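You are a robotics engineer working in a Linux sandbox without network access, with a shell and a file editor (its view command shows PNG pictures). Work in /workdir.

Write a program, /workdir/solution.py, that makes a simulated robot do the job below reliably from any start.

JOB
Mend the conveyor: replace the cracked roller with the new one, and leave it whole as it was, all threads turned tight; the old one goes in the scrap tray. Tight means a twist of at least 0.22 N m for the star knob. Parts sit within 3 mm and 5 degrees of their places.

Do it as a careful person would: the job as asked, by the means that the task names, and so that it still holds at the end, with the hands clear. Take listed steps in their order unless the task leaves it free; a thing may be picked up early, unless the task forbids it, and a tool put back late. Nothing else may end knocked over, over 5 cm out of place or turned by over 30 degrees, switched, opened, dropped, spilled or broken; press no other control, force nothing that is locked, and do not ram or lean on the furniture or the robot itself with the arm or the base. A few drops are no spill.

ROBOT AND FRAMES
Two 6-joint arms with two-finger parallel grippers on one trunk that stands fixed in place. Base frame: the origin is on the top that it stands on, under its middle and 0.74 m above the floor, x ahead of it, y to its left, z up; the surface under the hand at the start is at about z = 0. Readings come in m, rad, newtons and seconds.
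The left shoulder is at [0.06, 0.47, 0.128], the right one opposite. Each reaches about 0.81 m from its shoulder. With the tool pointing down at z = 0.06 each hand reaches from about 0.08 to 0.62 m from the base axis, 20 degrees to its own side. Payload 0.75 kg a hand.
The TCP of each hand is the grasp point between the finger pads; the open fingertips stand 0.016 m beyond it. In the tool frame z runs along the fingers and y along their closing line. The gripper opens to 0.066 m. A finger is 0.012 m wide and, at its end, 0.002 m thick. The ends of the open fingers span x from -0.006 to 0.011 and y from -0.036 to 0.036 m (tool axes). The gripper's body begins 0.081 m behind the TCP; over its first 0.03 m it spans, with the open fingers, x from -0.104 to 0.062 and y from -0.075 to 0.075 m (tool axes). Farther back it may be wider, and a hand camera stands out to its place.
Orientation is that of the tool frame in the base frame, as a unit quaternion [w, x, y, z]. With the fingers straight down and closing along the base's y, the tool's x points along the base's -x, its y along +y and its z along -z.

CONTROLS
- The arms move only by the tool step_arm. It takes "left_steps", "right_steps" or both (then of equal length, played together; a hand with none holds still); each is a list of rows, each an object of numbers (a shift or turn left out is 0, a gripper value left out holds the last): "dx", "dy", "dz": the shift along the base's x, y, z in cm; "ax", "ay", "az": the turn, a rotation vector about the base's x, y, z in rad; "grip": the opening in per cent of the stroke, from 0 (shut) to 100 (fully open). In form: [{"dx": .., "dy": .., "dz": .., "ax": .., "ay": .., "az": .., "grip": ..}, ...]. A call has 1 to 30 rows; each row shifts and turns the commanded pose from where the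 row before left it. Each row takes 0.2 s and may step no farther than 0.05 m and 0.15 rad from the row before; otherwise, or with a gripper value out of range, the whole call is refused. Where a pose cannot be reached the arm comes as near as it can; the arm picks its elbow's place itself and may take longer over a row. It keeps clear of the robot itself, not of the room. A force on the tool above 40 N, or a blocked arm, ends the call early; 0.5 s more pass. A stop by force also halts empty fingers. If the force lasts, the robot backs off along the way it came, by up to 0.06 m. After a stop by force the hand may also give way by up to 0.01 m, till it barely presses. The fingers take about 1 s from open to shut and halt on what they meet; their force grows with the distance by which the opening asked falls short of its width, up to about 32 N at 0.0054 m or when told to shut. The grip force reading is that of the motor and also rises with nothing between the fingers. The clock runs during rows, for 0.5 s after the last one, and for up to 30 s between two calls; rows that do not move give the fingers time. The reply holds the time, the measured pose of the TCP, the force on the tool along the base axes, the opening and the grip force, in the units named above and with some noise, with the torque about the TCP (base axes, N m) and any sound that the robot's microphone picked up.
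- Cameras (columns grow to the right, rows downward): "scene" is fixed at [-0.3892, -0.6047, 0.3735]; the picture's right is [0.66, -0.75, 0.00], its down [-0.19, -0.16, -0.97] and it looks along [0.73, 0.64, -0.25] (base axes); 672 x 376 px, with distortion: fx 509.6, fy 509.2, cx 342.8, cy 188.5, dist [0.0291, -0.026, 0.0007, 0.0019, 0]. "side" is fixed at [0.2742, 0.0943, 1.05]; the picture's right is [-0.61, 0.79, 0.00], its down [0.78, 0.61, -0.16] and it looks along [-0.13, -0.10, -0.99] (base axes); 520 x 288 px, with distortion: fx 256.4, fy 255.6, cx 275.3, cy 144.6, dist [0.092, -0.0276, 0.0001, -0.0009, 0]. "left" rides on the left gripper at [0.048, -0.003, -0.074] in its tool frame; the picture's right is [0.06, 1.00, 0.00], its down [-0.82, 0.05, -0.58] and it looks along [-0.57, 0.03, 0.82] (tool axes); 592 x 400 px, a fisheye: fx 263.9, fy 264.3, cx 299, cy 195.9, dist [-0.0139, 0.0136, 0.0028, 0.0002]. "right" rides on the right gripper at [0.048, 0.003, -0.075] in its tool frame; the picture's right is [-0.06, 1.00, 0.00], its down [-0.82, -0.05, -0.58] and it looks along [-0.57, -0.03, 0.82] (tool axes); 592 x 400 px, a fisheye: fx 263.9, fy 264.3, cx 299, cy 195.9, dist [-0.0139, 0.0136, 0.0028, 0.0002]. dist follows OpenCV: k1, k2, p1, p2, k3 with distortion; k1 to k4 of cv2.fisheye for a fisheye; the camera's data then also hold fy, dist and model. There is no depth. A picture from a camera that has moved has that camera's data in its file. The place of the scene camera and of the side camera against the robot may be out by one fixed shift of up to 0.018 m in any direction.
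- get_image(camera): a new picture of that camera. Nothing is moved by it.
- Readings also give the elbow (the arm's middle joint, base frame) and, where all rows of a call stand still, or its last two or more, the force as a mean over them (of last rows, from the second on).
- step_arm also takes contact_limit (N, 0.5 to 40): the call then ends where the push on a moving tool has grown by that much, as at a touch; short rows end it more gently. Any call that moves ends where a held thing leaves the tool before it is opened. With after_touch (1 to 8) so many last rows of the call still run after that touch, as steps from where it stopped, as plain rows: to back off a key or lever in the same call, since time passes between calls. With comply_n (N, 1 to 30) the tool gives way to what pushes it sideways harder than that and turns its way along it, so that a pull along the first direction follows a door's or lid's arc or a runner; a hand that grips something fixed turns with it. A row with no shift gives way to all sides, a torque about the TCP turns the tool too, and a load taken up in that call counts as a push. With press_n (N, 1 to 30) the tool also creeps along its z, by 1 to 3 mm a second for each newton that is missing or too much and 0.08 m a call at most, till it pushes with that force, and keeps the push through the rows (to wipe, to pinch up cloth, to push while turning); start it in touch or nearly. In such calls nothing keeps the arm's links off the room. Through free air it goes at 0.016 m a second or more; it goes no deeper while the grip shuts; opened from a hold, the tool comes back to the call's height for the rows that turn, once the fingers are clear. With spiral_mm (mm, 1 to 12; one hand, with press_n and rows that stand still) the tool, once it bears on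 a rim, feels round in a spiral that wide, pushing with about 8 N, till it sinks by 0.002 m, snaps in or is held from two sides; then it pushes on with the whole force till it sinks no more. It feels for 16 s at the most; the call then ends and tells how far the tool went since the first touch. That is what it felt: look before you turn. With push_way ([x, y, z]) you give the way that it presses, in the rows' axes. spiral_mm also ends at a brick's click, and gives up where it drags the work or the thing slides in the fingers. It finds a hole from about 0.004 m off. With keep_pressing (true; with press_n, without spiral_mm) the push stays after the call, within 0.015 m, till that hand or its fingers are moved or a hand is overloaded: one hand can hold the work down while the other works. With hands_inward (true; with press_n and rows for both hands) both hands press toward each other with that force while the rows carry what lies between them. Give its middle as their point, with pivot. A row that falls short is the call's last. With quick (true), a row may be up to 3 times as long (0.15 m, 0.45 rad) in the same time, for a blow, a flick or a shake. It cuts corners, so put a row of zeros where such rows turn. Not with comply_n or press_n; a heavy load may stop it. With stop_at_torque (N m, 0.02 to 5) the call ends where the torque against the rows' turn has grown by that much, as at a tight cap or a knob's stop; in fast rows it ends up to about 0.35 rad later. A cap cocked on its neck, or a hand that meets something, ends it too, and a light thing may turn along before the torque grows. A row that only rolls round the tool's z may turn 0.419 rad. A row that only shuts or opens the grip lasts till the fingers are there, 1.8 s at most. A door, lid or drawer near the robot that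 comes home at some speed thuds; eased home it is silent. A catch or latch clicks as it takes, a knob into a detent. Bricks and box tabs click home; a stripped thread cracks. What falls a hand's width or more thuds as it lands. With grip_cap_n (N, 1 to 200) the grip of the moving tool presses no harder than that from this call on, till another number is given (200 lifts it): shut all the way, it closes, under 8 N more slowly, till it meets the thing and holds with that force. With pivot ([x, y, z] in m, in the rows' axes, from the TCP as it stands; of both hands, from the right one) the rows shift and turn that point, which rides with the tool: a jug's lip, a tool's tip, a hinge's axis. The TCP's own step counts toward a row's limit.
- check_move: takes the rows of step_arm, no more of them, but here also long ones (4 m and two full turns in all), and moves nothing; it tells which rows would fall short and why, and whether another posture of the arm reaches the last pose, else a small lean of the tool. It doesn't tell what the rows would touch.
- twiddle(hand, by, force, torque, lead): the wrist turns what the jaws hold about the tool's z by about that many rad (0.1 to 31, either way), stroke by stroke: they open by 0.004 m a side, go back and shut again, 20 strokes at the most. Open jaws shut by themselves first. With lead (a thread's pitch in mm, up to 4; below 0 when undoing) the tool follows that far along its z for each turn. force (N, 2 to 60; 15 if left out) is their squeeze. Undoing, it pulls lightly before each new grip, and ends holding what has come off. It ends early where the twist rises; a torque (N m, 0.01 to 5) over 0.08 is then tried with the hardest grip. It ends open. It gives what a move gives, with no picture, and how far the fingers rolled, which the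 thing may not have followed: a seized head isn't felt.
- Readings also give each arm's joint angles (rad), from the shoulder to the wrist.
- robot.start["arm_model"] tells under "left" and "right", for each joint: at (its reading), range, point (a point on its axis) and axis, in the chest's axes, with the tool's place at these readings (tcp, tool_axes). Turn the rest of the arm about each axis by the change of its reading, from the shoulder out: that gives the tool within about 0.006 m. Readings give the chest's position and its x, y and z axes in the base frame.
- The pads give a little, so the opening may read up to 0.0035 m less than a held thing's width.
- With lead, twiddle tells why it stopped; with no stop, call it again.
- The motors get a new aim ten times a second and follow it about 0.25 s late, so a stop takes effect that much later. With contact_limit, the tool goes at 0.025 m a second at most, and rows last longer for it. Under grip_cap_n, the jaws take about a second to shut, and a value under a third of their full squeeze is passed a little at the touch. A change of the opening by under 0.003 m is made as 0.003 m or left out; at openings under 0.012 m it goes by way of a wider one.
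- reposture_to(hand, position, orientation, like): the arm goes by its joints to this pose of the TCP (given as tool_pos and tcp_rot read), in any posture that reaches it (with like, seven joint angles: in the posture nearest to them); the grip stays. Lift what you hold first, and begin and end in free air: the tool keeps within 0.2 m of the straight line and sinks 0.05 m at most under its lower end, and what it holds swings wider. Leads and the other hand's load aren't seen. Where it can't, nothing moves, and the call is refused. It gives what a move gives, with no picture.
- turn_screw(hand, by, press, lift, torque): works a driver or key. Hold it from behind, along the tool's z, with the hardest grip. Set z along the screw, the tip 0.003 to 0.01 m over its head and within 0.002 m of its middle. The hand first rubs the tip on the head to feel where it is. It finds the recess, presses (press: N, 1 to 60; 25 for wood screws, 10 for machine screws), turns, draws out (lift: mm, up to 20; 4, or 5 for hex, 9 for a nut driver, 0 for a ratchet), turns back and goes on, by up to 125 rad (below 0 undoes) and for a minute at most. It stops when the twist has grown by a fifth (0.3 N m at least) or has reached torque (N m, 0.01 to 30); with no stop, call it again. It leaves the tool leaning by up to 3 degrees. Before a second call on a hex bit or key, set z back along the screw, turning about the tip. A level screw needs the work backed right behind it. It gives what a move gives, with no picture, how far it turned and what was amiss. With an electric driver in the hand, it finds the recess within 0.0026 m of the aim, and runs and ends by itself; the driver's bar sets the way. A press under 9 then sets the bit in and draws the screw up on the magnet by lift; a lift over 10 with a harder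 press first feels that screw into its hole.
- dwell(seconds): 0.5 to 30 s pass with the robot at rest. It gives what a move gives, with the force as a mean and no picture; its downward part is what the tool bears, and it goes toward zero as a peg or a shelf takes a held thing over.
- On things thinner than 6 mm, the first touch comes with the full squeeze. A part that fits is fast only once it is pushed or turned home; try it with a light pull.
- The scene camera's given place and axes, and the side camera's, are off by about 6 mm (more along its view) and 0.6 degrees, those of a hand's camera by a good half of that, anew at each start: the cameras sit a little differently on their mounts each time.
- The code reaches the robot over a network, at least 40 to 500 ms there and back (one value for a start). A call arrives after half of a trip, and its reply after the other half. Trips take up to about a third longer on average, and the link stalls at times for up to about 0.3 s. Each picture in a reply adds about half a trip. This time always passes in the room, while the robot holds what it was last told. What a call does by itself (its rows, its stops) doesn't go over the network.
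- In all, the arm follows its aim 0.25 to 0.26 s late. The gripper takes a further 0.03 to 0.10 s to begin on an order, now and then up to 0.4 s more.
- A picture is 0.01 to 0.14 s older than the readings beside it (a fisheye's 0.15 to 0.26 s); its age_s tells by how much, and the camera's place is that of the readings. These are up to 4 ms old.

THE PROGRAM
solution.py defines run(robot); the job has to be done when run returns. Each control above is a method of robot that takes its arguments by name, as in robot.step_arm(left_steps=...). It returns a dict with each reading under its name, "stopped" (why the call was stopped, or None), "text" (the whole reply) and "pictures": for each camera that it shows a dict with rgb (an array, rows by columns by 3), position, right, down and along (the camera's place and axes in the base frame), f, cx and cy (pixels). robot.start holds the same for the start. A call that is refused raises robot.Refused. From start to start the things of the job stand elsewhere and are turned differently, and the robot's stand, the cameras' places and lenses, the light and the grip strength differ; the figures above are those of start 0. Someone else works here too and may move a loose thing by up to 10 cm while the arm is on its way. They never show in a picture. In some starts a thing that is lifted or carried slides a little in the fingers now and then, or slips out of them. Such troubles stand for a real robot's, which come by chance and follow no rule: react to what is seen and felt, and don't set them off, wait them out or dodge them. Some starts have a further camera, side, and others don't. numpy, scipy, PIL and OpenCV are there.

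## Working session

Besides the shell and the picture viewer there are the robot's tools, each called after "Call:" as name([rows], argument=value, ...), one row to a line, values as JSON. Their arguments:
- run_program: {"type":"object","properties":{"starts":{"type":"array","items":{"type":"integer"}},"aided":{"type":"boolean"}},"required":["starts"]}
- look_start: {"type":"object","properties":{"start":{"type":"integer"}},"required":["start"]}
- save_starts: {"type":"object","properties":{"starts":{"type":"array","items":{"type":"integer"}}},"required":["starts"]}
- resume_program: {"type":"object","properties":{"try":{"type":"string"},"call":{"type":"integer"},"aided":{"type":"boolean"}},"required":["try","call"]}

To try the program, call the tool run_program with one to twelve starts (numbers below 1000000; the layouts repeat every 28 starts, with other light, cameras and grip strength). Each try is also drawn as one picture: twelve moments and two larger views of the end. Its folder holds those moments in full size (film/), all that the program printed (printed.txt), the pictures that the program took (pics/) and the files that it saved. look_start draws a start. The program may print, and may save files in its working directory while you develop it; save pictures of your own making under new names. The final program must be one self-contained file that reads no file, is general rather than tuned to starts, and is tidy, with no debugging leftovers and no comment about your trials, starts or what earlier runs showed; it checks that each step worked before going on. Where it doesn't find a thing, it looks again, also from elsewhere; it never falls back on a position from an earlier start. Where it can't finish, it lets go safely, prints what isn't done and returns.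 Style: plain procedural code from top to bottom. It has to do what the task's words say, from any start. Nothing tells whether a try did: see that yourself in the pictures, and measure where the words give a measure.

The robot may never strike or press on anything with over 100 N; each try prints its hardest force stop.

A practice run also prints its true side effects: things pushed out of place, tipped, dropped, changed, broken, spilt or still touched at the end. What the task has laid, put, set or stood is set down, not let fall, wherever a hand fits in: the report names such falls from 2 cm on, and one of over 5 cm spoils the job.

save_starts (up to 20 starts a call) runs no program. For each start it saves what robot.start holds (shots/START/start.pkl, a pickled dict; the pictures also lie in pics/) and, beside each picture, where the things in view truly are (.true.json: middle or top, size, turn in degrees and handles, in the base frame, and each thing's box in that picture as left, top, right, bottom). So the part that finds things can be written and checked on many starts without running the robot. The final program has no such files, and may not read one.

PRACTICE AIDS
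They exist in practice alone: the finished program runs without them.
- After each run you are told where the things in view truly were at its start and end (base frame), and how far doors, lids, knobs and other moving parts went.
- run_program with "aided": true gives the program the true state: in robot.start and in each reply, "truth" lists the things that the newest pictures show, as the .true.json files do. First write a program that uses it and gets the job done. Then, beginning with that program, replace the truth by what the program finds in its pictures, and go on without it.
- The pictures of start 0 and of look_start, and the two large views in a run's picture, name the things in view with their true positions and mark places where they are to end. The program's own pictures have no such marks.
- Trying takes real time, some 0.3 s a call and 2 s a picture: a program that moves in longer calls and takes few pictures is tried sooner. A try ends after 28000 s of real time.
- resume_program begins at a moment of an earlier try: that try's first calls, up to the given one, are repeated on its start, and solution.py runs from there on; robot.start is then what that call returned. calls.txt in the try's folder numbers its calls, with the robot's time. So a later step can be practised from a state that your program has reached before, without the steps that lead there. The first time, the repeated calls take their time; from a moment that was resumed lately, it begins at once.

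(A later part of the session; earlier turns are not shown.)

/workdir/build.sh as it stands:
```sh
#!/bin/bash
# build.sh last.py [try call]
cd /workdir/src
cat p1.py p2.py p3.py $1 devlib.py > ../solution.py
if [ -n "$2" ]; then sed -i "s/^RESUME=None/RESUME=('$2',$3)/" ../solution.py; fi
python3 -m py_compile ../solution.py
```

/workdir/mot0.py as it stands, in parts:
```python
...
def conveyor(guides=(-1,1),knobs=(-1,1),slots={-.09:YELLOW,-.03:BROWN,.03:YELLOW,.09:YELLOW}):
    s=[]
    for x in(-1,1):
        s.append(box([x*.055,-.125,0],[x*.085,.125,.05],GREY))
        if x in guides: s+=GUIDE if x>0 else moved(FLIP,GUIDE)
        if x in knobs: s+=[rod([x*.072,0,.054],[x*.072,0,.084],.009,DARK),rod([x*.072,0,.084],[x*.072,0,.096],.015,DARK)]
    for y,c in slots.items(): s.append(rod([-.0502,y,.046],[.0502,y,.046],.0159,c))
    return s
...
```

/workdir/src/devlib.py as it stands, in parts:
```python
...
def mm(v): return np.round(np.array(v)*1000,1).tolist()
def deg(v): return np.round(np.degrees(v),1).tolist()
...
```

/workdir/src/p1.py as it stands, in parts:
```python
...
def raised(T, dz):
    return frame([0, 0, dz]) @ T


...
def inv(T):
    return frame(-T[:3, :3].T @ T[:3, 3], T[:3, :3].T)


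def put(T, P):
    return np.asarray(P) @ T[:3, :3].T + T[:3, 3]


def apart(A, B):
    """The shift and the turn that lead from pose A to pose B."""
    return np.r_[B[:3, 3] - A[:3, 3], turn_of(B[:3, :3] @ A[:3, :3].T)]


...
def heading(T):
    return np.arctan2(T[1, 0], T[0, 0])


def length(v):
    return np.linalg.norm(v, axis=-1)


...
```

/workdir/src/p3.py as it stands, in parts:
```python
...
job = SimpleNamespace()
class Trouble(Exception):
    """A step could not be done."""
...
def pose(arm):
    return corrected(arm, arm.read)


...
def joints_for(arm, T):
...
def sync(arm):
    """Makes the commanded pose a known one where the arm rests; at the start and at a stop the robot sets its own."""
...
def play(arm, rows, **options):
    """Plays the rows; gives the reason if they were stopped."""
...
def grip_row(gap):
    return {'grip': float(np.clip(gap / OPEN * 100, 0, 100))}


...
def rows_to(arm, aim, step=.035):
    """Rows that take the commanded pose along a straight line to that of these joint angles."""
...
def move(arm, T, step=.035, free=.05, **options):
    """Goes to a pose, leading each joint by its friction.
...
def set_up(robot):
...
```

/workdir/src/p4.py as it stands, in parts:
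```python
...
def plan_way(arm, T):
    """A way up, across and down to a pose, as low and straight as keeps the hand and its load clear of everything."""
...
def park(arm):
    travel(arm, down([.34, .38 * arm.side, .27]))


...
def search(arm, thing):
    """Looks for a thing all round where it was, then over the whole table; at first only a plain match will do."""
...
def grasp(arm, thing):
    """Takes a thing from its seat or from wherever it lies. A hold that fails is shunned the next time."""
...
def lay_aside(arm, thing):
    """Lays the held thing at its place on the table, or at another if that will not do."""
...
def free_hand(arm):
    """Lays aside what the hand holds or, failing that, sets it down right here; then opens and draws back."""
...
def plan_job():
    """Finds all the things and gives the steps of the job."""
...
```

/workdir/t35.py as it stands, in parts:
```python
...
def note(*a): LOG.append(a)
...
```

```bash
cd /workdir && cat > src/x9.py <<'E'
# fault injection: a guide is let go at a random moment of its way between its seat and its place
def drop_on_way(arm,thing,T,rs):
    sync(arm);way=plan_way(arm,T);marks=[pose(arm)]+way
    cost=np.array([length(apart(a,b)[:3])/.025+length(apart(a,b)[3:])/.13+3 for a,b in zip(marks,marks[1:])])
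    cost[0]*=.2;cost[-1]*=.2;i=rs.choice(len(way),p=cost/cost.sum())
    for F in way[:i]: move(arm,F,.025)
    rows=rows_to(arm,joints_for(arm,way[i])+arm.sag,.025);k=rs.randint(len(rows))
    rows=rows[:k+2];rows[k]=dict(rows[k],**grip_row(arm.gap+.006))
    play(arm,rows);sync(arm)
    thing.state,thing.pose='lost',pose(arm)@thing.in_hand
    note('INJECT drop',thing.name,'leg',i,'of',len(way),mm(put(inv(job.conveyor),thing.pose[:3,3])),deg(heading(thing.pose)))
    raise Trouble('injected')
_done=[];SEED=0
def truth(): return [(mm(put(inv(job.conveyor),x['centre'])),x.get('tilt'),x.get('turn')) for x in job.robot.truth if x['name']=='side guide']
def cycle(k):
    def step(t):
        arm=job.fitter
        if k not in _done:
            rs=np.random.RandomState(int(abs(job.conveyor[:2,3].sum())*1e6)%100000+k+SEED)
            seated=t.state=='seated'
            grasp(arm,t);_done.append(k)
            drop_on_way(arm,t,raised(t.place,.055)@inv(t.in_hand) if seated else raised(t.seat,.041)@inv(t.in_hand),rs)
        if t.state=='lost': search(arm,t)
        note('FOUND',t.name,t.kind,t.state,mm(put(inv(job.conveyor),t.pose[:3,3])),truth())
        if t.state=='seated' or t.kind!='guide' or t.pose[2,3]>.008 or length(t.pose[:2,3]-t.place[:2,3])>.03:
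            grasp(arm,t);lay_aside(arm,t)
        note('RECOVERED',t.name)
    return step
def persist(step, thing):
    for attempt in range(8):
        try:
            if attempt: free_hand(job.active)
            return step(thing)
        except Trouble as trouble:
            note('TROUBLE', trouble)
            if attempt == 7 or 'not found' in str(trouble): raise
def run(robot):
    set_up(robot)
    job.conveyor, job.things, job.active = None, [], job.arms['right']
    s=plan_job();bad=[]
    persist(*s[0]);persist(*s[1])
    for k in range(6):
        if len(_kept)>75: break
        t=s[2+k%2][1]
        if t.name in bad: continue
        try: persist(cycle(k),t)
        except Trouble as e:
            note('NOT RECOVERED',t.name,e,truth());bad.append(t.name);free_hand(job.active)
    park(job.active)
E
python3 - <<'E'
import json,glob
print(open(glob.glob('/workdir/shots/*/pics/*side.true.json')[0]).read()[:900])
E
./build.sh "p4.py x9.py"
```

```text
{"time_s": 0.0, "things": [{"name": "yellow roller", "centre": [0.18, 0.02, 0.046], "size": [0.032, 0.128, 0.032], "yaw": -90.0, "tilt": 0, "foot_top_z": [0.03, 0.062], "box": [261, 89, 276, 123]}, {"name": "yellow roller", "centre": [0.18, -0.04, 0.046], "size": [0.032, 0.128, 0.032], "yaw": -90.0, "tilt": 0, "foot_top_z": [0.03, 0.062], "box": [280, 91, 295, 125]}, {"name": "new roller", "centre": [0.041, -0.256, 0.016], "size": [0.032, 0.128, 0.032], "yaw": -71.0, "tilt": 0, "foot_top_z": [0.0, 0.032], "box": [342, 144, 359, 185]}, {"name": "yellow roller", "centre": [0.18, -0.16, 0.046], "size": [0.032, 0.128, 0.032], "yaw": -90.0, "tilt": 0, "foot_top_z": [0.03, 0.062], "box": [319, 97, 334, 131]}, {"name": "side guide", "centre": [0.25, -0.07, 0.063], "size": [0.25, 0.03, 0.026], "yaw": -90.0, "tilt": 0,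 "foot_top_z": [0.05, 0.076], "box": [260, 78, 342, 98]}, {"name": "side guide"
```

Call:
run_program(starts=[0,1,2,3,4,5,6,7], aided=true)

```text
start 0: the program ran to its end; ended at 1172 s after 572 calls; force stops 0; side effects: none; picture: runs/040_start0/film.png
truly, at the start (base frame, m): yellow roller middle [0.23, 0.07, 0.046], turned -90.0 degrees; yellow roller middle [0.23, 0.01, 0.046], turned -90.0 degrees; new roller middle [0.205, -0.339, 0.016], turned -60.0 degrees; yellow roller middle [0.23, -0.11, 0.046], turned -90.0 degrees; side guide middle [0.3, -0.02, 0.063], turned -90.0 degrees; side guide middle [0.16, -0.02, 0.063], turned 90.0 degrees; star knob middle [0.302, -0.021, 0.075], turned -90.0 degrees; star knob middle [0.158, -0.021, 0.075], turned -90.0 degrees; cracked roller middle [0.23, -0.05, 0.046], turned -90.0 degrees; scrap top [0.36, 0.293, 0.004], turned -60.0 degrees; scrap tray middle [0.36, 0.293, 0.018], turned -60.0 degrees; leaflet middle [0.523, -0.06, 0.133], turned -90.0 degrees
truly, at the end (base frame, m): yellow roller middle [0.231, 0.07, 0.045], turned -90.0 degrees; yellow roller middle [0.23, 0.01, 0.046], turned -90.0 degrees; new roller middle [0.205, -0.339, 0.016], turned -60.0 degrees; yellow roller middle [0.23, -0.11, 0.046], turned -90.0 degrees; side guide middle [0.075, -0.161, 0.013], turned 90.0 degrees; side guide middle [-0.098, -0.269, 0.013], turned -90.0 degrees; star knob middle [0.309, -0.358, 0.021], turned -78.0 degrees; star knob middle [-0.056, -0.199, 0.021], turned -20.0 degrees; cracked roller middle [0.23, -0.05, 0.046], turned -90.0 degrees; scrap top [0.36, 0.293, 0.004], turned -60.0 degrees; scrap tray middle [0.36, 0.293, 0.018], turned -60.0 degrees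; leaflet middle [0.523, -0.06, 0.133], turned -90.0 degrees
real 2050 cpu 407 pics 65

start 1: the program ran to its end; ended at 912 s after 451 calls; force stops 0; side effects: none; picture: runs/040_start1/film.png
truly, at the start (base frame, m): yellow roller middle [0.28, -0.03, 0.046], turned -90.0 degrees; yellow roller middle [0.28, -0.09, 0.046], turned -90.0 degrees; new roller middle [0.416, -0.327, 0.016], turned -156.0 degrees; yellow roller middle [0.28, -0.21, 0.046], turned -90.0 degrees; side guide middle [0.35, -0.12, 0.063], turned -90.0 degrees; side guide middle [0.21, -0.12, 0.063], turned 90.0 degrees; star knob middle [0.352, -0.121, 0.075], turned -90.0 degrees; star knob middle [0.208, -0.121, 0.075], turned -90.0 degrees; cracked roller middle [0.28, -0.15, 0.046], turned -90.0 degrees; scrap top [0.237, 0.168, 0.004], turned -59.0 degrees; scrap tray middle [0.237, 0.168, 0.018], turned -59.0 degrees; leaflet middle [0.601, -0.091, 0.133], turned -90.0 degrees
truly, at the end (base frame, m): yellow roller middle [0.28, -0.03, 0.046], turned -90.0 degrees; yellow roller middle [0.28, -0.09, 0.046], turned -90.0 degrees; new roller middle [0.416, -0.327, 0.016], turned -156.0 degrees; yellow roller middle [0.28, -0.21, 0.046], turned -90.0 degrees; side guide middle [0.065, -0.173, 0.015], turned 93.0 degrees; side guide middle [0.146, -0.191, 0.013], turned 91.0 degrees; star knob middle [0.358, -0.41, 0.021], turned 5.0 degrees; star knob middle [-0.027, -0.197, 0.021], turned -1.0 degrees; cracked roller middle [0.28, -0.15, 0.046], turned -90.0 degrees; scrap top [0.237, 0.168, 0.004], turned -59.0 degrees; scrap tray middle [0.237, 0.168, 0.018], turned -59.0 degrees; leaflet middle [0.601, -0.091, 0.133], turned -90.0 degrees
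real 1584 cpu 279 pics 51

start 2: the program crashed; ended at 3189 s after 576 calls; force stops 2, the hardest at 42 N; side effects: none; picture: runs/040_start2/film.png
truly, at the start (base frame, m): yellow roller middle [0.23, -0.03, 0.046], turned -90.0 degrees; yellow roller middle [0.23, -0.09, 0.046], turned -90.0 degrees; new roller middle [0.373, -0.086, 0.016], turned -171.0 degrees; yellow roller middle [0.23, -0.21, 0.046], turned -90.0 degrees; side guide middle [0.3, -0.12, 0.063], turned -90.0 degrees; side guide middle [0.16, -0.12, 0.063], turned 90.0 degrees; star knob middle [0.302, -0.121, 0.075], turned -90.0 degrees; star knob middle [0.158, -0.121, 0.075], turned -90.0 degrees; cracked roller middle [0.23, -0.15, 0.046], turned -90.0 degrees; scrap top [0.228, 0.159, 0.004], turned -67.0 degrees; leaflet middle [0.535, -0.214, 0.133], turned -96.0 degrees; scrap tray middle [0.228, 0.159, 0.018], turned -67.0 degrees
truly, at the end (base frame, m): yellow roller middle [0.23, -0.03, 0.045], turned -90.0 degrees; yellow roller middle [0.23, -0.09, 0.045], turned -90.0 degrees; new roller middle [0.373, -0.086, 0.016], turned -171.0 degrees; yellow roller middle [0.23, -0.21, 0.045], turned -90.0 degrees; side guide middle [0.017, -0.203, 0.013], turned -91.0 degrees; side guide middle [0.103, -0.141, 0.003], turned 91.0 degrees; star knob middle [0.308, -0.402, 0.021], turned 3.0 degrees; star knob middle [-0.049, -0.204, 0.021], turned -18.0 degrees; cracked roller middle [0.23, -0.15, 0.045], turned -90.0 degrees; scrap top [0.228, 0.159, 0.004], turned -67.0 degrees; scrap tray middle [0.228, 0.159, 0.018], turned -67.0 degrees; leaflet middle [0.535, -0.214, 0.133], turned -96.0 degrees
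real 6319 cpu 3236 pics 111
Traceback (most recent call last):
  File "solution.py", line 1790, in run
    try: _run(r)
         ~~~~^^^
  File "solution.py", line 1743, in run
    try: persist(cycle(k),t)
         ~~~~~~~^^^^^^^^^^^^
  File "solution.py", line 1730, in persist
    return step(thing)
  File "solution.py", line 1723, in step
    grasp(arm,t);lay_aside(arm,t)
    ~~~~~^^^^^^^
  File "solution.py", line 1311, in grasp
    reach_over(arm, thing)
    ~~~~~~~~~~^^^^^^^^^^^^
  File "solution.py", line 1274, in reach_over
    if not look_at(arm, thing):
           ~~~~~~~^^^^^^^^^^^^
  File "solution.py", line 1102, in look_at
    search(arm, thing)
    ~~~~~~^^^^^^^^^^^^
  File "solution.py", line 1085, in search
    pic = picture(arm)
  File "solution.py", line 632, in picture
    keep(arm, pic)  # DEV
    ~~~~^^^^^^^^^^
  File "solution.py", line 1760, in keep
    assert len(_kept)<110,'too many pictures'
           ^^^^^^^^^^^^^^
AssertionError: too many pictures

start 3: the program ran to its end; ended at 773 s after 356 calls; force stops 0; side effects: none; picture: runs/040_start3/film.png
truly, at the start (base frame, m): yellow roller middle [0.18, 0.02, 0.046], turned -90.0 degrees; yellow roller middle [0.18, -0.04, 0.046], turned -90.0 degrees; new roller middle [0.041, -0.256, 0.016], turned -71.0 degrees; yellow roller middle [0.18, -0.16, 0.046], turned -90.0 degrees; side guide middle [0.25, -0.07, 0.063], turned -90.0 degrees; side guide middle [0.11, -0.07, 0.063], turned 90.0 degrees; star knob middle [0.252, -0.071, 0.075], turned -90.0 degrees; star knob middle [0.108, -0.071, 0.075], turned -90.0 degrees; cracked roller middle [0.18, -0.1, 0.046], turned -90.0 degrees; scrap top [0.24, 0.195, 0.004], turned -70.0 degrees; leaflet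 middle [0.444, -0.15, 0.133], turned -104.0 degrees; scrap tray middle [0.24, 0.195, 0.018], turned -70.0 degrees
truly, at the end (base frame, m): yellow roller middle [0.18, 0.02, 0.046], turned -90.0 degrees; yellow roller middle [0.18, -0.04, 0.046], turned -90.0 degrees; new roller middle [0.041, -0.256, 0.016], turned -71.0 degrees; yellow roller middle [0.18, -0.16, 0.046], turned -90.0 degrees; side guide middle [0.309, -0.537, 0.013], turned -4.0 degrees; side guide middle [-0.078, -0.201, 0.013], turned 91.0 degrees; star knob middle [0.487, -0.577, 0.021], turned -13.0 degrees; star knob middle [0.018, -0.196, 0.021], turned -34.0 degrees; cracked roller middle [0.18, -0.1, 0.046], turned -90.0 degrees; scrap top [0.24, 0.195, 0.004], turned -70.0 degrees; leaflet middle [0.444, -0.15, 0.133], turned -104.0 degrees; scrap tray middle [0.24, 0.195, 0.018], turned -70.0 degrees
real 1207 cpu 166 pics 36

start 4: the program crashed; ended at 3138 s after 648 calls; force stops 0; side effects: none; picture: runs/040_start4/film.png
truly, at the start (base frame, m): yellow roller middle [0.18, 0.07, 0.046], turned -90.0 degrees; yellow roller middle [0.18, 0.01, 0.046], turned -90.0 degrees; new roller middle [0.055, -0.194, 0.016], turned 137.0 degrees; yellow roller middle [0.18, -0.11, 0.046], turned -90.0 degrees; side guide middle [0.25, -0.02, 0.063], turned -90.0 degrees; side guide middle [0.11, -0.02, 0.063], turned 90.0 degrees; star knob middle [0.252, -0.021, 0.075], turned -90.0 degrees; star knob middle [0.108, -0.021, 0.075], turned -90.0 degrees; cracked roller middle [0.18, -0.05, 0.046], turned -90.0 degrees; scrap top [0.246, 0.254, 0.004], turned -97.0 degrees; leaflet middle [0.467, -0.084, 0.133], turned -93.0 degrees; scrap tray middle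 [0.246, 0.254, 0.018], turned -97.0 degrees
truly, at the end (base frame, m): yellow roller middle [0.18, 0.07, 0.046], turned -90.0 degrees; yellow roller middle [0.18, 0.01, 0.046], turned -90.0 degrees; new roller middle [0.055, -0.194, 0.016], turned 137.0 degrees; yellow roller middle [0.18, -0.11, 0.045], turned -90.0 degrees; side guide middle [0.315, -0.174, 0.003], turned -98.0 degrees; side guide middle [-0.064, -0.197, 0.013], turned 90.0 degrees; star knob middle [0.329, -0.513, 0.021], turned -5.0 degrees; star knob middle [-0.163, -0.159, 0.021], turned -28.0 degrees; cracked roller middle [0.18, -0.05, 0.046], turned -90.0 degrees; scrap top [0.246, 0.254, 0.004], turned -97.0 degrees; leaflet middle [0.467, -0.084, 0.133], turned -93.0 degrees; scrap tray middle [0.246, 0.254, 0.018], turned -97.0 degrees
real 6213 cpu 3071 pics 111
Traceback (most recent call last):
  File "solution.py", line 1790, in run
    try: _run(r)
         ~~~~^^^
  File "solution.py", line 1743, in run
    try: persist(cycle(k),t)
         ~~~~~~~^^^^^^^^^^^^
  File "solution.py", line 1730, in persist
    return step(thing)
  File "solution.py", line 1723, in step
    grasp(arm,t);lay_aside(arm,t)
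    ~~~~~^^^^^^^
  File "solution.py", line 1311, in grasp
    reach_over(arm, thing)
    ~~~~~~~~~~^^^^^^^^^^^^
  File "solution.py", line 1274, in reach_over
    if not look_at(arm, thing):
           ~~~~~~~^^^^^^^^^^^^
  File "solution.py", line 1102, in look_at
    search(arm, thing)
    ~~~~~~^^^^^^^^^^^^
  File "solution.py", line 1085, in search
    pic = picture(arm)
  File "solution.py", line 632, in picture
    keep(arm, pic)  # DEV
    ~~~~^^^^^^^^^^
  File "solution.py", line 1760, in keep
    assert len(_kept)<110,'too many pictures'
           ^^^^^^^^^^^^^^
AssertionError: too many pictures

start 5: the program ran to its end; ended at 1257 s after 594 calls; force stops 1, the hardest at 46 N; side effects: none; picture: runs/040_start5/film.png
truly, at the start (base frame, m): yellow roller middle [0.18, -0.03, 0.046], turned -90.0 degrees; yellow roller middle [0.18, -0.09, 0.046], turned -90.0 degrees; new roller middle [0.201, -0.29, 0.016], turned -90.0 degrees; yellow roller middle [0.18, -0.21, 0.046], turned -90.0 degrees; side guide middle [0.25, -0.12, 0.063], turned -90.0 degrees; side guide middle [0.11, -0.12, 0.063], turned 90.0 degrees; star knob middle [0.252, -0.121, 0.075], turned -90.0 degrees; star knob middle [0.108, -0.121, 0.075], turned -90.0 degrees; cracked roller middle [0.18, -0.15, 0.046], turned -90.0 degrees; scrap top [0.242, 0.165, 0.004], turned -100.0 degrees; leaflet middle [0.43, -0.23, 0.133], turned -91.0 degrees; scrap tray middle [0.242, 0.165, 0.018], turned -100.0 degrees
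truly, at the end (base frame, m): yellow roller middle [0.181, -0.03, 0.045], turned -90.0 degrees; yellow roller middle [0.18, -0.09, 0.045], turned -90.0 degrees; new roller middle [0.201, -0.29, 0.016], turned -90.0 degrees; yellow roller middle [0.18, -0.21, 0.045], turned -90.0 degrees; side guide middle [-0.055, -0.189, 0.015], turned 91.0 degrees; side guide middle [0.012, -0.185, 0.015], turned 94.0 degrees; star knob middle [0.302, -0.595, 0.021], turned -3.0 degrees; star knob middle [-0.131, -0.177, 0.021], turned -17.0 degrees; cracked roller middle [0.18, -0.15, 0.045], turned -90.0 degrees; scrap top [0.242, 0.165, 0.004], turned -100.0 degrees; leaflet middle [0.43, -0.23, 0.133], turned -91.0 degrees; scrap tray middle [0.242, 0.165, 0.018], turned -100.0 degrees
real 2219 cpu 470 pics 69

start 6: the program ran to its end; ended at 965 s after 444 calls; force stops 0; side effects: none; picture: runs/040_start6/film.png
truly, at the start (base frame, m): yellow roller middle [0.18, 0.12, 0.046], turned -90.0 degrees; yellow roller middle [0.18, 0.06, 0.046], turned -90.0 degrees; new roller middle [0.242, -0.268, 0.016], turned 58.0 degrees; yellow roller middle [0.18, -0.06, 0.046], turned -90.0 degrees; side guide middle [0.25, 0.03, 0.063], turned -90.0 degrees; side guide middle [0.11, 0.03, 0.063], turned 90.0 degrees; star knob middle [0.252, 0.029, 0.075], turned -90.0 degrees; star knob middle [0.108, 0.029, 0.075], turned -90.0 degrees; cracked roller middle [0.18, 0.0, 0.046], turned -90.0 degrees; scrap top [0.235, 0.351, 0.004], turned -121.0 degrees; leaflet middle [0.43, -0.06, 0.133], turned -93.0 degrees; scrap tray middle [0.235, 0.351, 0.018], turned -121.0 degrees
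truly, at the end (base frame, m): yellow roller middle [0.18, 0.12, 0.045], turned -90.0 degrees; yellow roller middle [0.179, 0.06, 0.045], turned -90.0 degrees; new roller middle [0.242, -0.268, 0.016], turned 58.0 degrees; yellow roller middle [0.18, -0.06, 0.045], turned -90.0 degrees; side guide middle [0.224, 0.045, 0.074], turned -91.0 degrees; side guide middle [0.019, 0.196, 0.013], turned 90.0 degrees; star knob middle [-0.087, 0.2, 0.021], turned 47.0 degrees; star knob middle [0.138, 0.224, 0.021], turned -74.0 degrees; cracked roller middle [0.18, 0.0, 0.045], turned -90.0 degrees; scrap top [0.235, 0.351, 0.004], turned -121.0 degrees; scrap tray middle [0.235, 0.351, 0.018], turned -121.0 degrees; leaflet middle [0.43, -0.06, 0.133], turned -93.0 degrees
real 1647 cpu 281 pics 60

start 7: the program ran to its end; ended at 1053 s after 429 calls; force stops 7, the hardest at 64 N; side effects: none; picture: runs/040_start7/film.png
truly, at the start (base frame, m): yellow roller middle [0.18, 0.17, 0.046], turned -90.0 degrees; yellow roller middle [0.18, 0.11, 0.046], turned -90.0 degrees; new roller middle [0.253, -0.111, 0.016], turned 78.0 degrees; yellow roller middle [0.18, -0.01, 0.046], turned -90.0 degrees; side guide middle [0.25, 0.08, 0.063], turned -90.0 degrees; side guide middle [0.11, 0.08, 0.063], turned 90.0 degrees; star knob middle [0.252, 0.079, 0.075], turned -90.0 degrees; star knob middle [0.108, 0.079, 0.075], turned -90.0 degrees; cracked roller middle [0.18, 0.05, 0.046], turned -90.0 degrees; scrap top [0.267, 0.385, 0.004], turned -113.0 degrees; scrap tray middle [0.267, 0.385, 0.018], turned -113.0 degrees
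truly, at the end (base frame, m): yellow roller middle [0.181, 0.17, 0.045], turned -90.0 degrees; yellow roller middle [0.181, 0.11, 0.045], turned -90.0 degrees; new roller middle [0.253, -0.111, 0.016], turned 78.0 degrees; yellow roller middle [0.181, -0.01, 0.045], turned -90.0 degrees; side guide middle [-0.041, 0.195, 0.013], turned -89.0 degrees; side guide middle [0.12, 0.058, 0.072], turned 88.0 degrees; star knob middle [-0.111, 0.24, 0.021], turned -28.0 degrees; star knob middle [-0.109, 0.188, 0.021], turned -76.0 degrees; cracked roller middle [0.181, 0.05, 0.045], turned -90.0 degrees; scrap top [0.267, 0.385, 0.004], turned -113.0 degrees; scrap tray middle [0.267, 0.385, 0.018], turned -113.0 degrees; leaflet middle [0.46, -0.017, 0.133], turned -94.0 degrees
real 1793 cpu 370 pics 45
```

```bash
cd /workdir; for s in 0 1 2 3 4 5 6 7; do echo == $s; grep -E "INJECT|FOUND|RECOVERED|TROUBLE|STOP" runs/040_start$s/o.txt | grep -v "TROUBLE injected" | cut -c1-210 | head -32; done
```

```text
== 0
152 279.6 INJECT drop near guide leg 1 of 3 [-91.4, -58.7, 95.2] -89.9
158 288.2 FOUND near guide guide loose [-16.6, -20.3, 0.0] [([66.8, 3.9, 63.0], 0, None), ([-63.2, -15.3, 73.0], 50, None)]
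185 414.4 TROUBLE the near guide had to be righted first
190 421.6 FOUND near guide guide loose [-157.4, -142.3, 0.0] [([66.8, 3.9, 63.0], 0, None), ([-172.1, -139.4, 13.0], 0, None)]
190 421.6 RECOVERED near guide
206 465.6 INJECT drop far guide leg 1 of 3 [-223.8, -169.4, 91.1] 90.1
212 474.5 FOUND far guide fallen guide loose [-241.2, -155.5, 0.0] [([-234.1, -152.4, 15.0], 90, None), ([-172.1, -139.4, 13.0], 0, None)]
235 526.5 TROUBLE the far guide had to be righted first
241 536.7 FOUND far guide fallen guide loose [-207.5, -172.8, 0.0] [([-201.1, -170.4, 15.0], 90, None), ([-169.1, -139.4, 13.0], 0, None)]
264 579.8 TROUBLE the far guide had to be righted first
270 589.7 FOUND far guide fallen guide loose [-220.1, -173.0, 0.0] [([-214.1, -170.4, 15.0], 90, None), ([-167.1, -140.4, 13.0], 0, None)]
293 640.8 TROUBLE the far guide had to be righted first
299 650.8 FOUND far guide fallen guide loose [-218.7, -173.8, 0.0] [([-212.1, -171.4, 15.0], 90, None), ([-163.1, -141.4, 13.0], 0, None)]
323 700.9 TROUBLE the far guide had to be righted first
329 710.9 FOUND far guide fallen guide loose [-222.1, -172.9, 0.0] [([-215.1, -170.4, 15.0], 90, None), ([-161.1, -142.4, 13.0], 0, None)]
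353 768.7 TROUBLE the far guide had to be righted first
359 778.7 FOUND far guide fallen guide loose [-220.5, -172.4, 0.0] [([-214.1, -170.4, 15.0], 90, None), ([-158.1, -144.4, 13.0], 0, None)]
383 834.7 TROUBLE the far guide had to be righted first
389 844.6 FOUND far guide fallen guide loose [-158.2, -173.1, 0.0] [([-185.1, -170.4, 16.0], 10, None), ([-157.1, -144.4, 13.0], 0, None)]
416 900.3 TROUBLE the far guide had to be righted first
416 900.3 NOT RECOVERED far guide the far guide had to be righted first [([-179.1, -170.4, 13.0], 0, None), ([-331.0, -245.5, 13.0], 0, None)]
440 938.5 INJECT drop near guide leg 1 of 3 [-78.0, -19.1, 152.4] -68.1
446 946.9 FOUND near guide fallen guide loose [-132.0, -46.1, 0.0] [([-148.2, -39.4, 15.0], 90, None), ([-331.0, -245.5, 13.0], 0, None)]
472 998.3 TROUBLE the near guide had to be righted first
478 1007.1 FOUND near guide guide loose [-176.6, -142.1, 0.0] [([-193.1, -139.4, 13.0], 0, None), ([-331.0, -245.5, 13.0], 0, None)]
504 1064.8 RECOVERED near guide
522 1084.2 INJECT drop near guide leg 1 of 3 [-72.5, -20.3, 89.2] -90.1
528 1092.7 FOUND near guide guide loose [-98.4, -61.8, 0.0] [([-114.2, -59.3, 13.0], 0, None), ([-331.0, -245.5, 13.0], 0, None)]
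540 1133.4 STOP  [3.3 5.3 8.3] 0.01
569 1166.3 RECOVERED near guide
== 1
139 269.7 INJECT drop near guide leg 1 of 3 [-138.7, -86.1, 91.9] -89.9
145 278.2 FOUND near guide guide loose [-102.3, -48.5, 0.0] [([73.5, 4.9, 63.0], 0, None), ([-110.6, -42.5, 13.0], 0, None)]
156 315.4 STOP  [3.6 3.5 7.8] 0.07
184 348.0 RECOVERED near guide
198 366.0 INJECT drop far guide leg 1 of 3 [-199.6, -51.2, 91.9] 90.1
204 374.5 FOUND far guide fallen guide loose [-210.6, -33.2, 0.0] [([-196.6, -29.3, 15.0], 90, None), ([-147.7, -79.4, 13.0], 0, None)]
228 431.8 TROUBLE the far guide had to be righted first
235 445.3 FOUND far guide fallen guide loose [-197.8, -47.3, 0.0] [([-209.6, -43.3, 15.0], 90, None), ([-147.7, -79.4, 13.0], 0, None)]
259 498.6 TROUBLE the far guide had to be righted first
265 507.1 FOUND far guide fallen guide loose [-206.0, -47.1, 0.0] [([-217.6, -43.2, 15.0], 90, None), ([-147.7, -79.4, 13.0], 0, None)]
287 560.7 TROUBLE the far guide had to be righted first
293 569.5 FOUND far guide fallen guide loose [-201.8, -47.5, 0.0] [([-213.6, -43.2, 15.0], 90, None), ([-147.7, -79.4, 13.0], 0, None)]
315 622.8 TROUBLE the far guide had to be righted first
321 631.5 FOUND far guide fallen guide loose [-207.9, -46.4, 0.0] [([-219.6, -42.2, 15.0], 90, None), ([-147.7, -79.4, 13.0], 0, None)]
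344 684.5 TROUBLE the far guide had to be righted first
350 693.0 FOUND far guide fallen guide loose [-201.3, -49.6, 0.0] [([-213.6, -43.2, 15.0], 90, None), ([-147.7, -79.4, 13.0], 0, None)]
373 748.4 TROUBLE the far guide had to be righted first
379 757.2 FOUND far guide fallen guide loose [-201.5, -47.0, 0.0] [([-213.6, -42.2, 15.0], 90, None), ([-147.7, -79.4, 13.0], 0, None)]
401 811.8 TROUBLE the far guide had to be righted first
401 811.8 NOT RECOVERED far guide the far guide had to be righted first [([-211.6, -47.3, 15.0], 90, None), ([-147.7, -79.4, 13.0], 0, None)]
420 833.7 INJECT drop near guide leg 1 of 3 [-91.3, -35.7, 81.3] -89.9
426 842.3 FOUND near guide guide loose [-119.4, -70.5, 0.0] [([-211.6, -47.3, 15.0], 90, None), ([-129.7, -65.5, 13.0], 0, None)]
426 842.3 RECOVERED near guide
443 879.8 INJECT drop near guide leg 1 of 3 [-90.7, -34.6, 86.1] -89.3
449 888.8 FOUND near guide guide loose [-120.2, -71.0, 0.0] [([-211.6, -47.3, 15.0], 90, None), ([-130.7, -65.5, 13.0], 0, None)]
449 888.8 RECOVERED near guide
== 2
138 272.9 INJECT drop near guide leg 0 of 3 [-55.9, 0.9, 85.7] -89.8
144 281.6 FOUND near guide guide seated [-58.0, 0.1, 50.4] [([68.5, 0.1, 63.0], 0, None), ([-71.4, -0.7, 63.0], 0, None)]
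167 311.7 RECOVERED near guide
180 327.7 INJECT drop far guide leg 1 of 3 [-59.2, -34.2, 93.6] 90.5
186 336.4 FOUND far guide leaning guide loose [-4.3, -33.1, 69.8] [([11.7, -20.2, 74.0], 0, None), ([-154.9, -86.2, 13.0], 0, None)]
204 383.8 TROUBLE the far guide had to be righted first
209 390.9 FOUND far guide guide loose [-221.9, -68.8, 0.0] [([-212.0, -71.6, 13.0], 0, None), ([-154.9, -86.2, 13.0], 0, None)]
209 390.9 RECOVERED far guide
224 426.1 INJECT drop near guide leg 0 of 3 [-141.2, -85.8, 57.4] -90.5
230 434.8 FOUND near guide guide loose [-141.1, -87.5, 0.0] [([-212.0, -71.6, 13.0], 0, None), ([-155.9, -89.2, 13.0], 0, None)]
230 434.8 RECOVERED near guide
246 471.6 INJECT drop far guide leg 1 of 3 [-84.3, -35.4, 87.3] 89.1
252 480.3 FOUND far guide guide loose [-127.8, -48.2, 0.0] [([-117.2, -49.0, 13.0], 0, None), ([-155.9, -89.2, 13.0], 0, None)]
262 494.7 STOP stopped in row 5 (right hand): the force on the tool changed by as much as was asked; the commanded pose now l [-0.2 -1.   3.2] -0.0
264 496.9 STOP stopped in row 3 (right hand): the force on the tool passed its limit at 42 N (the readings are from after the [-1.1 -2.9  4.6] 0.06
265 497.6 TROUBLE the right hand has met something
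271 505.9 FOUND far guide guide loose [-127.3, -47.9, 0.0] [([-117.2, -49.0, 13.0], 0, None), ([-156.9, -84.2, 13.0], 0, None)]
281 535.0 STOP stopped in row 5 (right hand): the force on the tool changed by as much as was asked; the commanded pose now l [-0.3 -0.5  2.8] 0.01
283 537.1 STOP stopped in row 3 (right hand): the force on the tool passed its limit at 41 N (the readings are from after the [ 0.3 -0.6  5.1] 0.02
284 537.9 TROUBLE the right hand has met something
290 546.1 FOUND far guide guide loose [-127.1, -47.6, 0.0] [([-117.2, -49.0, 13.0], 0, None), ([-159.0, -80.3, 13.0], 0, None)]
318 598.1 RECOVERED far guide
336 618.4 INJECT drop near guide leg 1 of 3 [-57.7, -1.8, 91.5] -90.5
342 627.0 FOUND near guide guide loose [-109.9, -20.2, 0.0] [([-213.9, -84.6, 13.0], 0, None), ([-128.3, -22.1, 3.0], 140, None)]
378 1039.8 TROUBLE the near guide is not seen clearly
380 1072.7 FOUND near guide guide loose [-119.1, -20.7, 0.0] [([-213.9, -84.6, 13.0], 0, None), ([-128.3, -22.1, 3.0], 140, None)]
416 1455.4 TROUBLE the near guide is not seen clearly
418 1488.3 FOUND near guide guide loose [-119.1, -21.5, 0.0] [([-213.9, -84.6, 13.0], 0, None), ([-128.3, -22.1, 3.0], 140, None)]
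454 1870.7 TROUBLE the near guide is not seen clearly
456 1903.9 FOUND near guide guide loose [-119.0, -20.7, 0.0] [([-213.9, -84.6, 13.0], 0, None), ([-128.3, -22.1, 3.0], 140, None)]
492 2286.6 TROUBLE the near guide is not seen clearly
494 2319.5 FOUND near guide guide loose [-119.0, -20.6, 0.0] [([-213.9, -84.6, 13.0], 0, None), ([-128.3, -22.1, 3.0], 140, None)]
== 3
141 323.3 INJECT drop near guide leg 3 of 4 [-230.5, -127.8, 61.6] -90.1
147 332.8 FOUND near guide guide loose [-232.0, -123.6, 0.0] [([80.6, 1.4, 63.0], 0, None), ([-233.6, -123.6, 13.0], 0, None)]
147 332.8 RECOVERED near guide
165 382.5 INJECT drop far guide leg 2 of 4 [146.3, -471.7, 117.4] 130.9
171 390.6 FOUND far guide guide loose [164.6, -460.1, 0.0] [([174.5, -465.0, 13.0], 0, None), ([-233.6, -123.6, 13.0], 0, None)]
197 451.5 RECOVERED far guide
217 485.8 INJECT drop near guide leg 1 of 4 [-188.4, -127.7, 95.4] -91.1
223 495.1 FOUND near guide guide loose [-224.4, -124.3, 0.0] [([147.6, -470.2, 13.0], 0, None), ([-226.6, -122.6, 13.0], 0, None)]
223 495.1 RECOVERED near guide
244 531.4 INJECT drop far guide leg 1 of 4 [152.5, -460.4, 121.6] 124.7
250 540.0 FOUND far guide guide loose [163.2, -445.6, 0.0] [([167.5, -456.1, 13.0], 0, None), ([-226.6, -122.6, 13.0], 0, None)]
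275 591.7 RECOVERED far guide
297 630.6 INJECT drop near guide leg 3 of 4 [-57.7, 0.6, 90.2] -90.3
303 640.0 FOUND near guide leaning guide loose [-51.7, 4.7, 61.1] [([145.6, -477.2, 13.0], 0, None), ([-52.4, 0.6, 70.0], 38, None)]
325 706.7 TROUBLE the near guide had to be righted first
330 714.9 FOUND near guide guide loose [-242.6, -131.9, 0.0] [([145.6, -477.2, 13.0], 0, None), ([-246.6, -131.7, 13.0], 0, None)]
330 714.9 RECOVERED near guide
348 761.0 INJECT drop far guide leg 1 of 4 [141.2, -472.3, 104.9] 166.8
354 768.2 FOUND far guide guide loose [150.4, -454.1, 0.0] [([142.5, -465.2, 13.0], 0, None), ([-246.6, -131.7, 13.0], 0, None)]
354 768.2 RECOVERED far guide
== 4
137 302.7 INJECT drop near guide leg 1 of 4 [-59.4, -154.2, 95.5] -89.9
143 312.1 FOUND near guide leaning guide loose [-27.4, -199.2, 28.6] [([71.9, 1.5, 63.0], 0, None), ([-38.8, -192.1, 43.0], 20, None)]
163 373.1 TROUBLE the near guide had to be righted first
168 380.7 FOUND near guide guide loose [-234.1, -180.7, 0.0] [([71.9, 1.5, 63.0], 0, None), ([-247.8, -178.3, 13.0], 0, None)]
168 380.7 RECOVERED near guide
181 420.7 INJECT drop far guide leg 1 of 3 [78.1, -307.8, 96.6] 90.2
187 430.2 FOUND far guide guide loose [71.9, -276.7, 0.0] [([95.8, -284.6, 13.0], 0, None), ([-247.8, -178.3, 13.0], 0, None)]
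212 480.2 RECOVERED far guide
232 510.1 INJECT drop near guide leg 2 of 4 [-55.3, -112.8, 83.3] -89.8
241 555.2 FOUND near guide leaning guide loose [-23.6, -167.6, 28.5] [([96.7, -311.6, 13.0], 0, None), ([-32.8, -175.1, 51.0], 90, None)]
261 615.0 TROUBLE the near guide had to be righted first
266 622.9 FOUND near guide fallen guide loose [-232.5, -180.0, 0.0] [([96.7, -311.6, 13.0], 0, None), ([-247.8, -177.3, 15.0], 90, None)]
288 681.5 TROUBLE the near guide had to be righted first
294 691.0 FOUND near guide fallen guide loose [-230.4, -172.9, 0.0] [([96.7, -311.6, 13.0], 0, None), ([-245.7, -172.3, 15.0], 90, None)]
317 756.8 TROUBLE the near guide had to be righted first
323 766.0 FOUND near guide fallen guide loose [-235.0, -82.1, 0.0] [([96.7, -311.6, 13.0], 0, None), ([-250.4, -80.3, 15.0], 90, None)]
347 835.3 TROUBLE the near guide had to be righted first
354 850.0 FOUND near guide fallen guide loose [-233.9, -181.2, 0.0] [([96.7, -311.6, 13.0], 0, None), ([-248.8, -181.3, 15.0], 90, None)]
377 912.8 TROUBLE the near guide had to be righted first
383 922.5 FOUND near guide fallen guide loose [-229.4, -173.5, 0.0] [([96.7, -311.6, 13.0], 0, None), ([-244.8, -173.3, 15.0], 90, None)]
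407 986.4 TROUBLE the near guide had to be righted first
413 995.9 FOUND near guide guide loose [-264.3, -175.2, 0.0] [([96.7, -311.6, 13.0], 0, None), ([-278.8, -175.2, 13.0], 0, None)]
441 1052.6 RECOVERED near guide
459 1078.2 INJECT drop far guide leg 1 of 3 [63.4, -97.8, 86.7] 90.2
465 1087.6 FOUND far guide fallen guide loose [121.9, -146.8, 0.0] [([136.3, -152.8, 3.0], 140, None), ([-242.8, -174.3, 13.0], 0, None)]
501 1508.5 TROUBLE the far guide is not seen clearly
503 1542.2 FOUND far guide guide loose [138.6, -151.1, 0.0] [([136.3, -152.8, 3.0], 140, None), ([-242.8, -174.3, 13.0], 0, None)]
539 1933.0 TROUBLE the far guide is not seen clearly
541 1966.7 FOUND far guide guide loose [138.2, -151.4, 0.0] [([136.3, -152.8, 3.0], 140, None), ([-242.8, -174.3, 13.0], 0, None)]
578 2358.6 TROUBLE the far guide is not seen clearly
580 2392.0 FOUND far guide guide loose [138.1, -151.4, 0.0] [([136.3, -152.8, 3.0], 140, None), ([-242.8, -174.3, 13.0], 0, None)]
616 2783.0 TROUBLE the far guide is not seen clearly
== 5
139 273.2 INJECT drop near guide leg 1 of 3 [-110.4, -45.1, 124.7] -89.2
145 281.7 FOUND near guide leaning guide loose [-14.9, -22.9, 13.4] [([81.0, -2.1, 63.0], 0, None), ([-33.1, -8.4, 76.0], 90, None)]
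150 319.3 STOP stopped in row 4 (right hand): the force on the tool passed its limit at 46 N (the readings are from after the [ 0.6 -2.7  4.3] 0.05
151 320.1 TROUBLE the right hand has met something
156 327.2 FOUND near guide leaning guide loose [-31.9, -9.6, 49.0] [([81.0, -2.1, 63.0], 0, None), ([-33.1, -8.4, 76.0], 90, None)]
179 387.3 TROUBLE the near guide had to be righted first
184 394.4 FOUND near guide fallen guide loose [-154.9, -77.5, 0.0] [([81.0, -2.1, 63.0], 0, None), ([-158.1, -74.5, 15.0], 90, None)]
209 451.4 TROUBLE the near guide had to be righted first
216 461.0 FOUND near guide fallen guide loose [-163.9, -65.3, 0.0] [([81.0, -2.1, 63.0], 0, None), ([-167.9, -63.3, 15.0], 90, None)]
240 518.6 TROUBLE the near guide had to be righted first
247 528.2 FOUND near guide fallen guide loose [-161.7, -65.4, 0.0] [([81.0, -2.1, 63.0], 0, None), ([-164.9, -63.4, 15.0], 90, None)]
271 584.3 TROUBLE the near guide had to be righted first
278 594.0 FOUND near guide fallen guide loose [-162.9, -67.8, 0.0] [([81.0, -2.1, 63.0], 0, None), ([-166.0, -66.4, 15.0], 90, None)]
303 650.6 TROUBLE the near guide had to be righted first
310 660.3 FOUND near guide fallen guide loose [-159.4, -64.8, 0.0] [([81.0, -2.1, 63.0], 0, None), ([-162.9, -62.4, 15.0], 90, None)]
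335 717.9 TROUBLE the near guide had to be righted first
335 717.9 NOT RECOVERED near guide the near guide had to be righted first [([81.0, -2.1, 63.0], 0, None), ([-164.9, -64.4, 15.0], 90, None)]
354 743.9 INJECT drop far guide leg 2 of 3 [-234.7, -74.8, 78.5] 91.0
360 752.4 FOUND far guide guide loose [-229.7, -78.5, 0.0] [([-211.1, -73.7, 13.0], 0, None), ([-164.9, -64.4, 15.0], 90, None)]
360 752.4 RECOVERED far guide
378 793.1 INJECT drop far guide leg 1 of 3 [-40.0, -24.5, 122.6] 90.3
384 801.7 FOUND far guide fallen guide loose [-140.7, -43.4, 0.0] [([-110.6, -43.2, 15.0], 90, None), ([-164.9, -64.4, 15.0], 90, None)]
410 843.3 TROUBLE the far guide had to be righted first
418 857.6 FOUND far guide fallen guide loose [-158.9, -68.6, 0.0] [([-225.0, -66.5, 15.0], 90, None), ([-164.9, -64.4, 15.0], 90, None)]
446 921.0 TROUBLE the far guide had to be righted first
452 929.8 FOUND far guide fallen guide loose [-146.6, -69.3, 0.0] [([-225.0, -66.5, 15.0], 90, None), ([-151.0, -67.6, 15.0], 90, None)]
476 988.0 TROUBLE the far guide had to be righted first
482 996.7 FOUND far guide fallen guide loose [-157.6, -64.9, 0.0] [([-225.0, -66.5, 15.0], 90, None), ([-162.9, -64.4, 15.0], 90, None)]
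506 1055.2 TROUBLE the far guide had to be righted first
512 1063.9 FOUND far guide fallen guide loose [-157.2, -62.7, 0.0] [([-225.0, -66.5, 15.0], 90, None), ([-161.9, -62.4, 15.0], 90, None)]
534 1120.1 TROUBLE the far guide had to be righted first
540 1128.8 FOUND far guide fallen guide loose [-155.8, -66.7, 0.0] [([-225.0, -66.5, 15.0], 90, None), ([-161.0, -65.4, 15.0], 90, None)]
== 6
141 307.6 INJECT drop near guide leg 1 of 3 [-119.3, 153.2, 124.6] -88.3
147 317.1 FOUND near guide guide loose [-103.3, 107.3, 0.0] [([68.8, 4.7, 63.0], 0, None), ([-113.9, 118.2, 13.0], 0, None)]
158 357.5 STOP  [ 1.6 -6.   6.3] 0.01
188 408.3 RECOVERED near guide
201 427.4 STOP stopped in row 4 (left hand): the held thing left the tool; the commanded pose is now the measured one [ 0.5 -0.7 -1.8] -0.02
204 430.9 INJECT drop far guide leg 1 of 3 [-19.8, 50.6, 117.7] 91.9
210 440.4 FOUND far guide guide loose [114.3, -3.1, 0.0] [([60.5, -5.1, 74.0], 63, None), ([-139.1, 181.9, 13.0], 0, None)]
232 567.8 STOP stopped in row 6 (left hand): the force on the tool changed by as much as was asked; the commanded pose now li [-1.1 -0.5  1.3] 0.02
237 575.4 TROUBLE the far guide had to be righted first
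242 583.3 FOUND far guide fallen guide loose [-226.2, 168.3, 0.0] [([-210.2, 178.1, 15.0], 90, None), ([-139.1, 181.9, 13.0], 0, None)]
258 629.8 STOP stopped in row 3 (left hand): the held thing left the tool; the commanded pose is now the measured one [ 0.4  1.2 -2.5] 0.0
259 630.8 TROUBLE the far guide has left the fingers
265 640.5 FOUND far guide guide loose [-186.1, 169.6, 0.0] [([-171.1, 179.9, 13.0], 0, None), ([-139.1, 181.9, 13.0], 0, None)]
265 640.5 RECOVERED far guide
281 667.4 INJECT drop near guide leg 0 of 3 [-123.4, 171.1, 90.2] -87.5
287 676.8 FOUND near guide guide loose [-123.5, 172.3, 0.0] [([-171.1, 179.9, 13.0], 0, None), ([-137.9, 185.9, 13.0], 0, None)]
287 676.8 RECOVERED near guide
303 717.7 INJECT drop far guide leg 1 of 3 [55.7, 1.8, 121.8] 91.7
310 728.4 FOUND far guide guide seated [55.5, -0.1, 49.4] [([38.3, 23.6, 74.0], 0, None), ([-137.9, 185.9, 13.0], 0, None)]
318 744.7 TROUBLE the conveyor is not seen where it should be
320 748.7 FOUND far guide guide seated [55.5, -0.1, 49.4] [([38.3, 23.6, 74.0], 0, None), ([-137.9, 185.9, 13.0], 0, None)]
328 758.4 TROUBLE the conveyor is not seen where it should be
330 762.4 FOUND far guide guide seated [55.5, -0.1, 49.4] [([38.3, 23.6, 74.0], 0, None), ([-137.9, 185.9, 13.0], 0, None)]
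338 772.0 TROUBLE the conveyor is not seen where it should be
340 775.9 FOUND far guide guide seated [55.5, -0.1, 49.4] [([38.3, 23.6, 74.0], 0, None), ([-137.9, 185.9, 13.0], 0, None)]
348 785.5 TROUBLE the conveyor is not seen where it should be
350 789.5 FOUND far guide guide seated [55.5, -0.1, 49.4] [([38.3, 23.6, 74.0], 0, None), ([-137.9, 185.9, 13.0], 0, None)]
358 799.1 TROUBLE the conveyor is not seen where it should be
360 803.2 FOUND far guide guide seated [55.5, -0.1, 49.4] [([38.3, 23.6, 74.0], 0, None), ([-137.9, 185.9, 13.0], 0, None)]
368 812.7 TROUBLE the conveyor is not seen where it should be
370 816.8 FOUND far guide guide seated [55.5, -0.1, 49.4] [([38.3, 23.6, 74.0], 0, None), ([-137.9, 185.9, 13.0], 0, None)]
385 837.3 TROUBLE the fingers do not get round the far guide
== 7
149 320.2 INJECT drop near guide leg 1 of 3 [-145.1, 105.5, 123.3] -90.1
155 330.0 FOUND near guide guide loose [-139.3, 90.5, 0.0] [([68.5, -3.1, 63.0], 0, None), ([-153.7, 86.6, 13.0], 0, None)]
155 330.0 RECOVERED near guide
169 371.8 INJECT drop far guide leg 1 of 3 [-28.9, 33.7, 125.8] 89.8
175 381.6 FOUND far guide leaning guide loose [11.8, 15.2, 65.7] [([27.5, 15.9, 74.0], 0, None), ([-153.7, 86.6, 13.0], 0, None)]
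183 422.7 STOP stopped in row 6 (left hand): the held thing left the tool; the commanded pose is now the measured one [ 0.8 -0.3  0.5] -0.03
190 434.6 STOP stopped in row 6 (left hand): the force on the tool changed by as much as was asked; the commanded pose now li [-0.5 -1.  -0.8] 0.0
195 442.3 TROUBLE the far guide had to be righted first
200 450.2 FOUND far guide guide loose [-221.7, 117.9, 0.0] [([-210.7, 115.5, 13.0], 0, None), ([-153.7, 86.6, 13.0], 0, None)]
200 450.2 RECOVERED far guide
217 502.5 INJECT drop near guide leg 2 of 3 [-56.6, -0.8, 97.2] -89.8
223 512.3 FOUND near guide fallen guide loose [-5.4, 39.8, 0.0] [([-210.7, 115.5, 13.0], 0, None), ([-37.5, -4.3, 76.0], 90, None)]
238 655.9 STOP stopped in row 4 (left hand): the force on the tool changed by as much as was asked; the commanded pose now li [-1.6  3.8 -0.5] -0.02
240 658.4 STOP stopped in row 3 (left hand): the force on the tool passed its limit at 47 N (the readings are from after the  [-0.1  2.3  0.4] -0.01
241 659.4 TROUBLE the left hand has met something
246 667.5 FOUND near guide leaning guide loose [-17.4, -33.4, 7.8] [([-210.7, 115.5, 13.0], 0, None), ([-37.5, -4.3, 76.0], 90, None)]
254 709.7 STOP stopped in row 2 (left hand): the force on the tool passed its limit at 43 N (the readings are from after the  [-0.3  0.1  1.3] -0.1
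255 710.7 TROUBLE the left hand has met something
262 721.7 FOUND near guide guide loose [-18.4, -30.5, 0.0] [([-210.7, 115.5, 13.0], 0, None), ([-37.5, -3.3, 76.0], 90, None)]
271 772.0 STOP stopped in row 3 (left hand): the force on the tool passed its limit at 51 N (the readings are from after the  [ 0.5 -0.7 -0.3] -0.04
272 773.0 TROUBLE the left hand has met something
274 776.6 FOUND near guide guide loose [-28.5, -30.0, -0.0] [([-210.7, 115.5, 13.0], 0, None), ([-41.5, -9.3, 76.0], 90, None)]
284 798.2 STOP stopped in row 4 (left hand): the force on the tool passed its limit at 64 N (the readings are from after the  [0.4 1.1 3.4] 0.01
285 799.2 TROUBLE the left hand has met something
287 802.6 FOUND near guide guide loose [-29.3, -29.8, -0.0] [([-210.7, 115.5, 13.0], 0, None), ([-61.5, -22.3, 73.0], 48, None)]
303 833.5 STOP stopped in row 5 (left hand): the force on the tool passed its limit at 47 N (the readings are from after the  [1.  0.3 0.7] -0.0
304 834.6 TROUBLE the left hand has met something
306 838.0 FOUND near guide guide loose [-41.2, 10.2, -0.1] [([-210.7, 115.5, 13.0], 0, None), ([-61.5, -22.3, 72.0], 58, None)]
315 857.8 STOP stopped in row 5 (left hand): the force on the tool passed its limit at 42 N (the readings are from after the  [-0.4 -0.6  1.5] -0.02
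316 858.8 TROUBLE the left hand has met something
318 862.2 FOUND near guide guide loose [-40.9, 10.2, -0.1] [([-210.7, 115.5, 13.0], 0, None), ([-61.5, -24.3, 72.0], 58, None)]
327 881.3 STOP stopped in row 5 (left hand): the force on the tool passed its limit at 44 N (the readings are from after the  [0.2 1.6 1.6] -0.01
```

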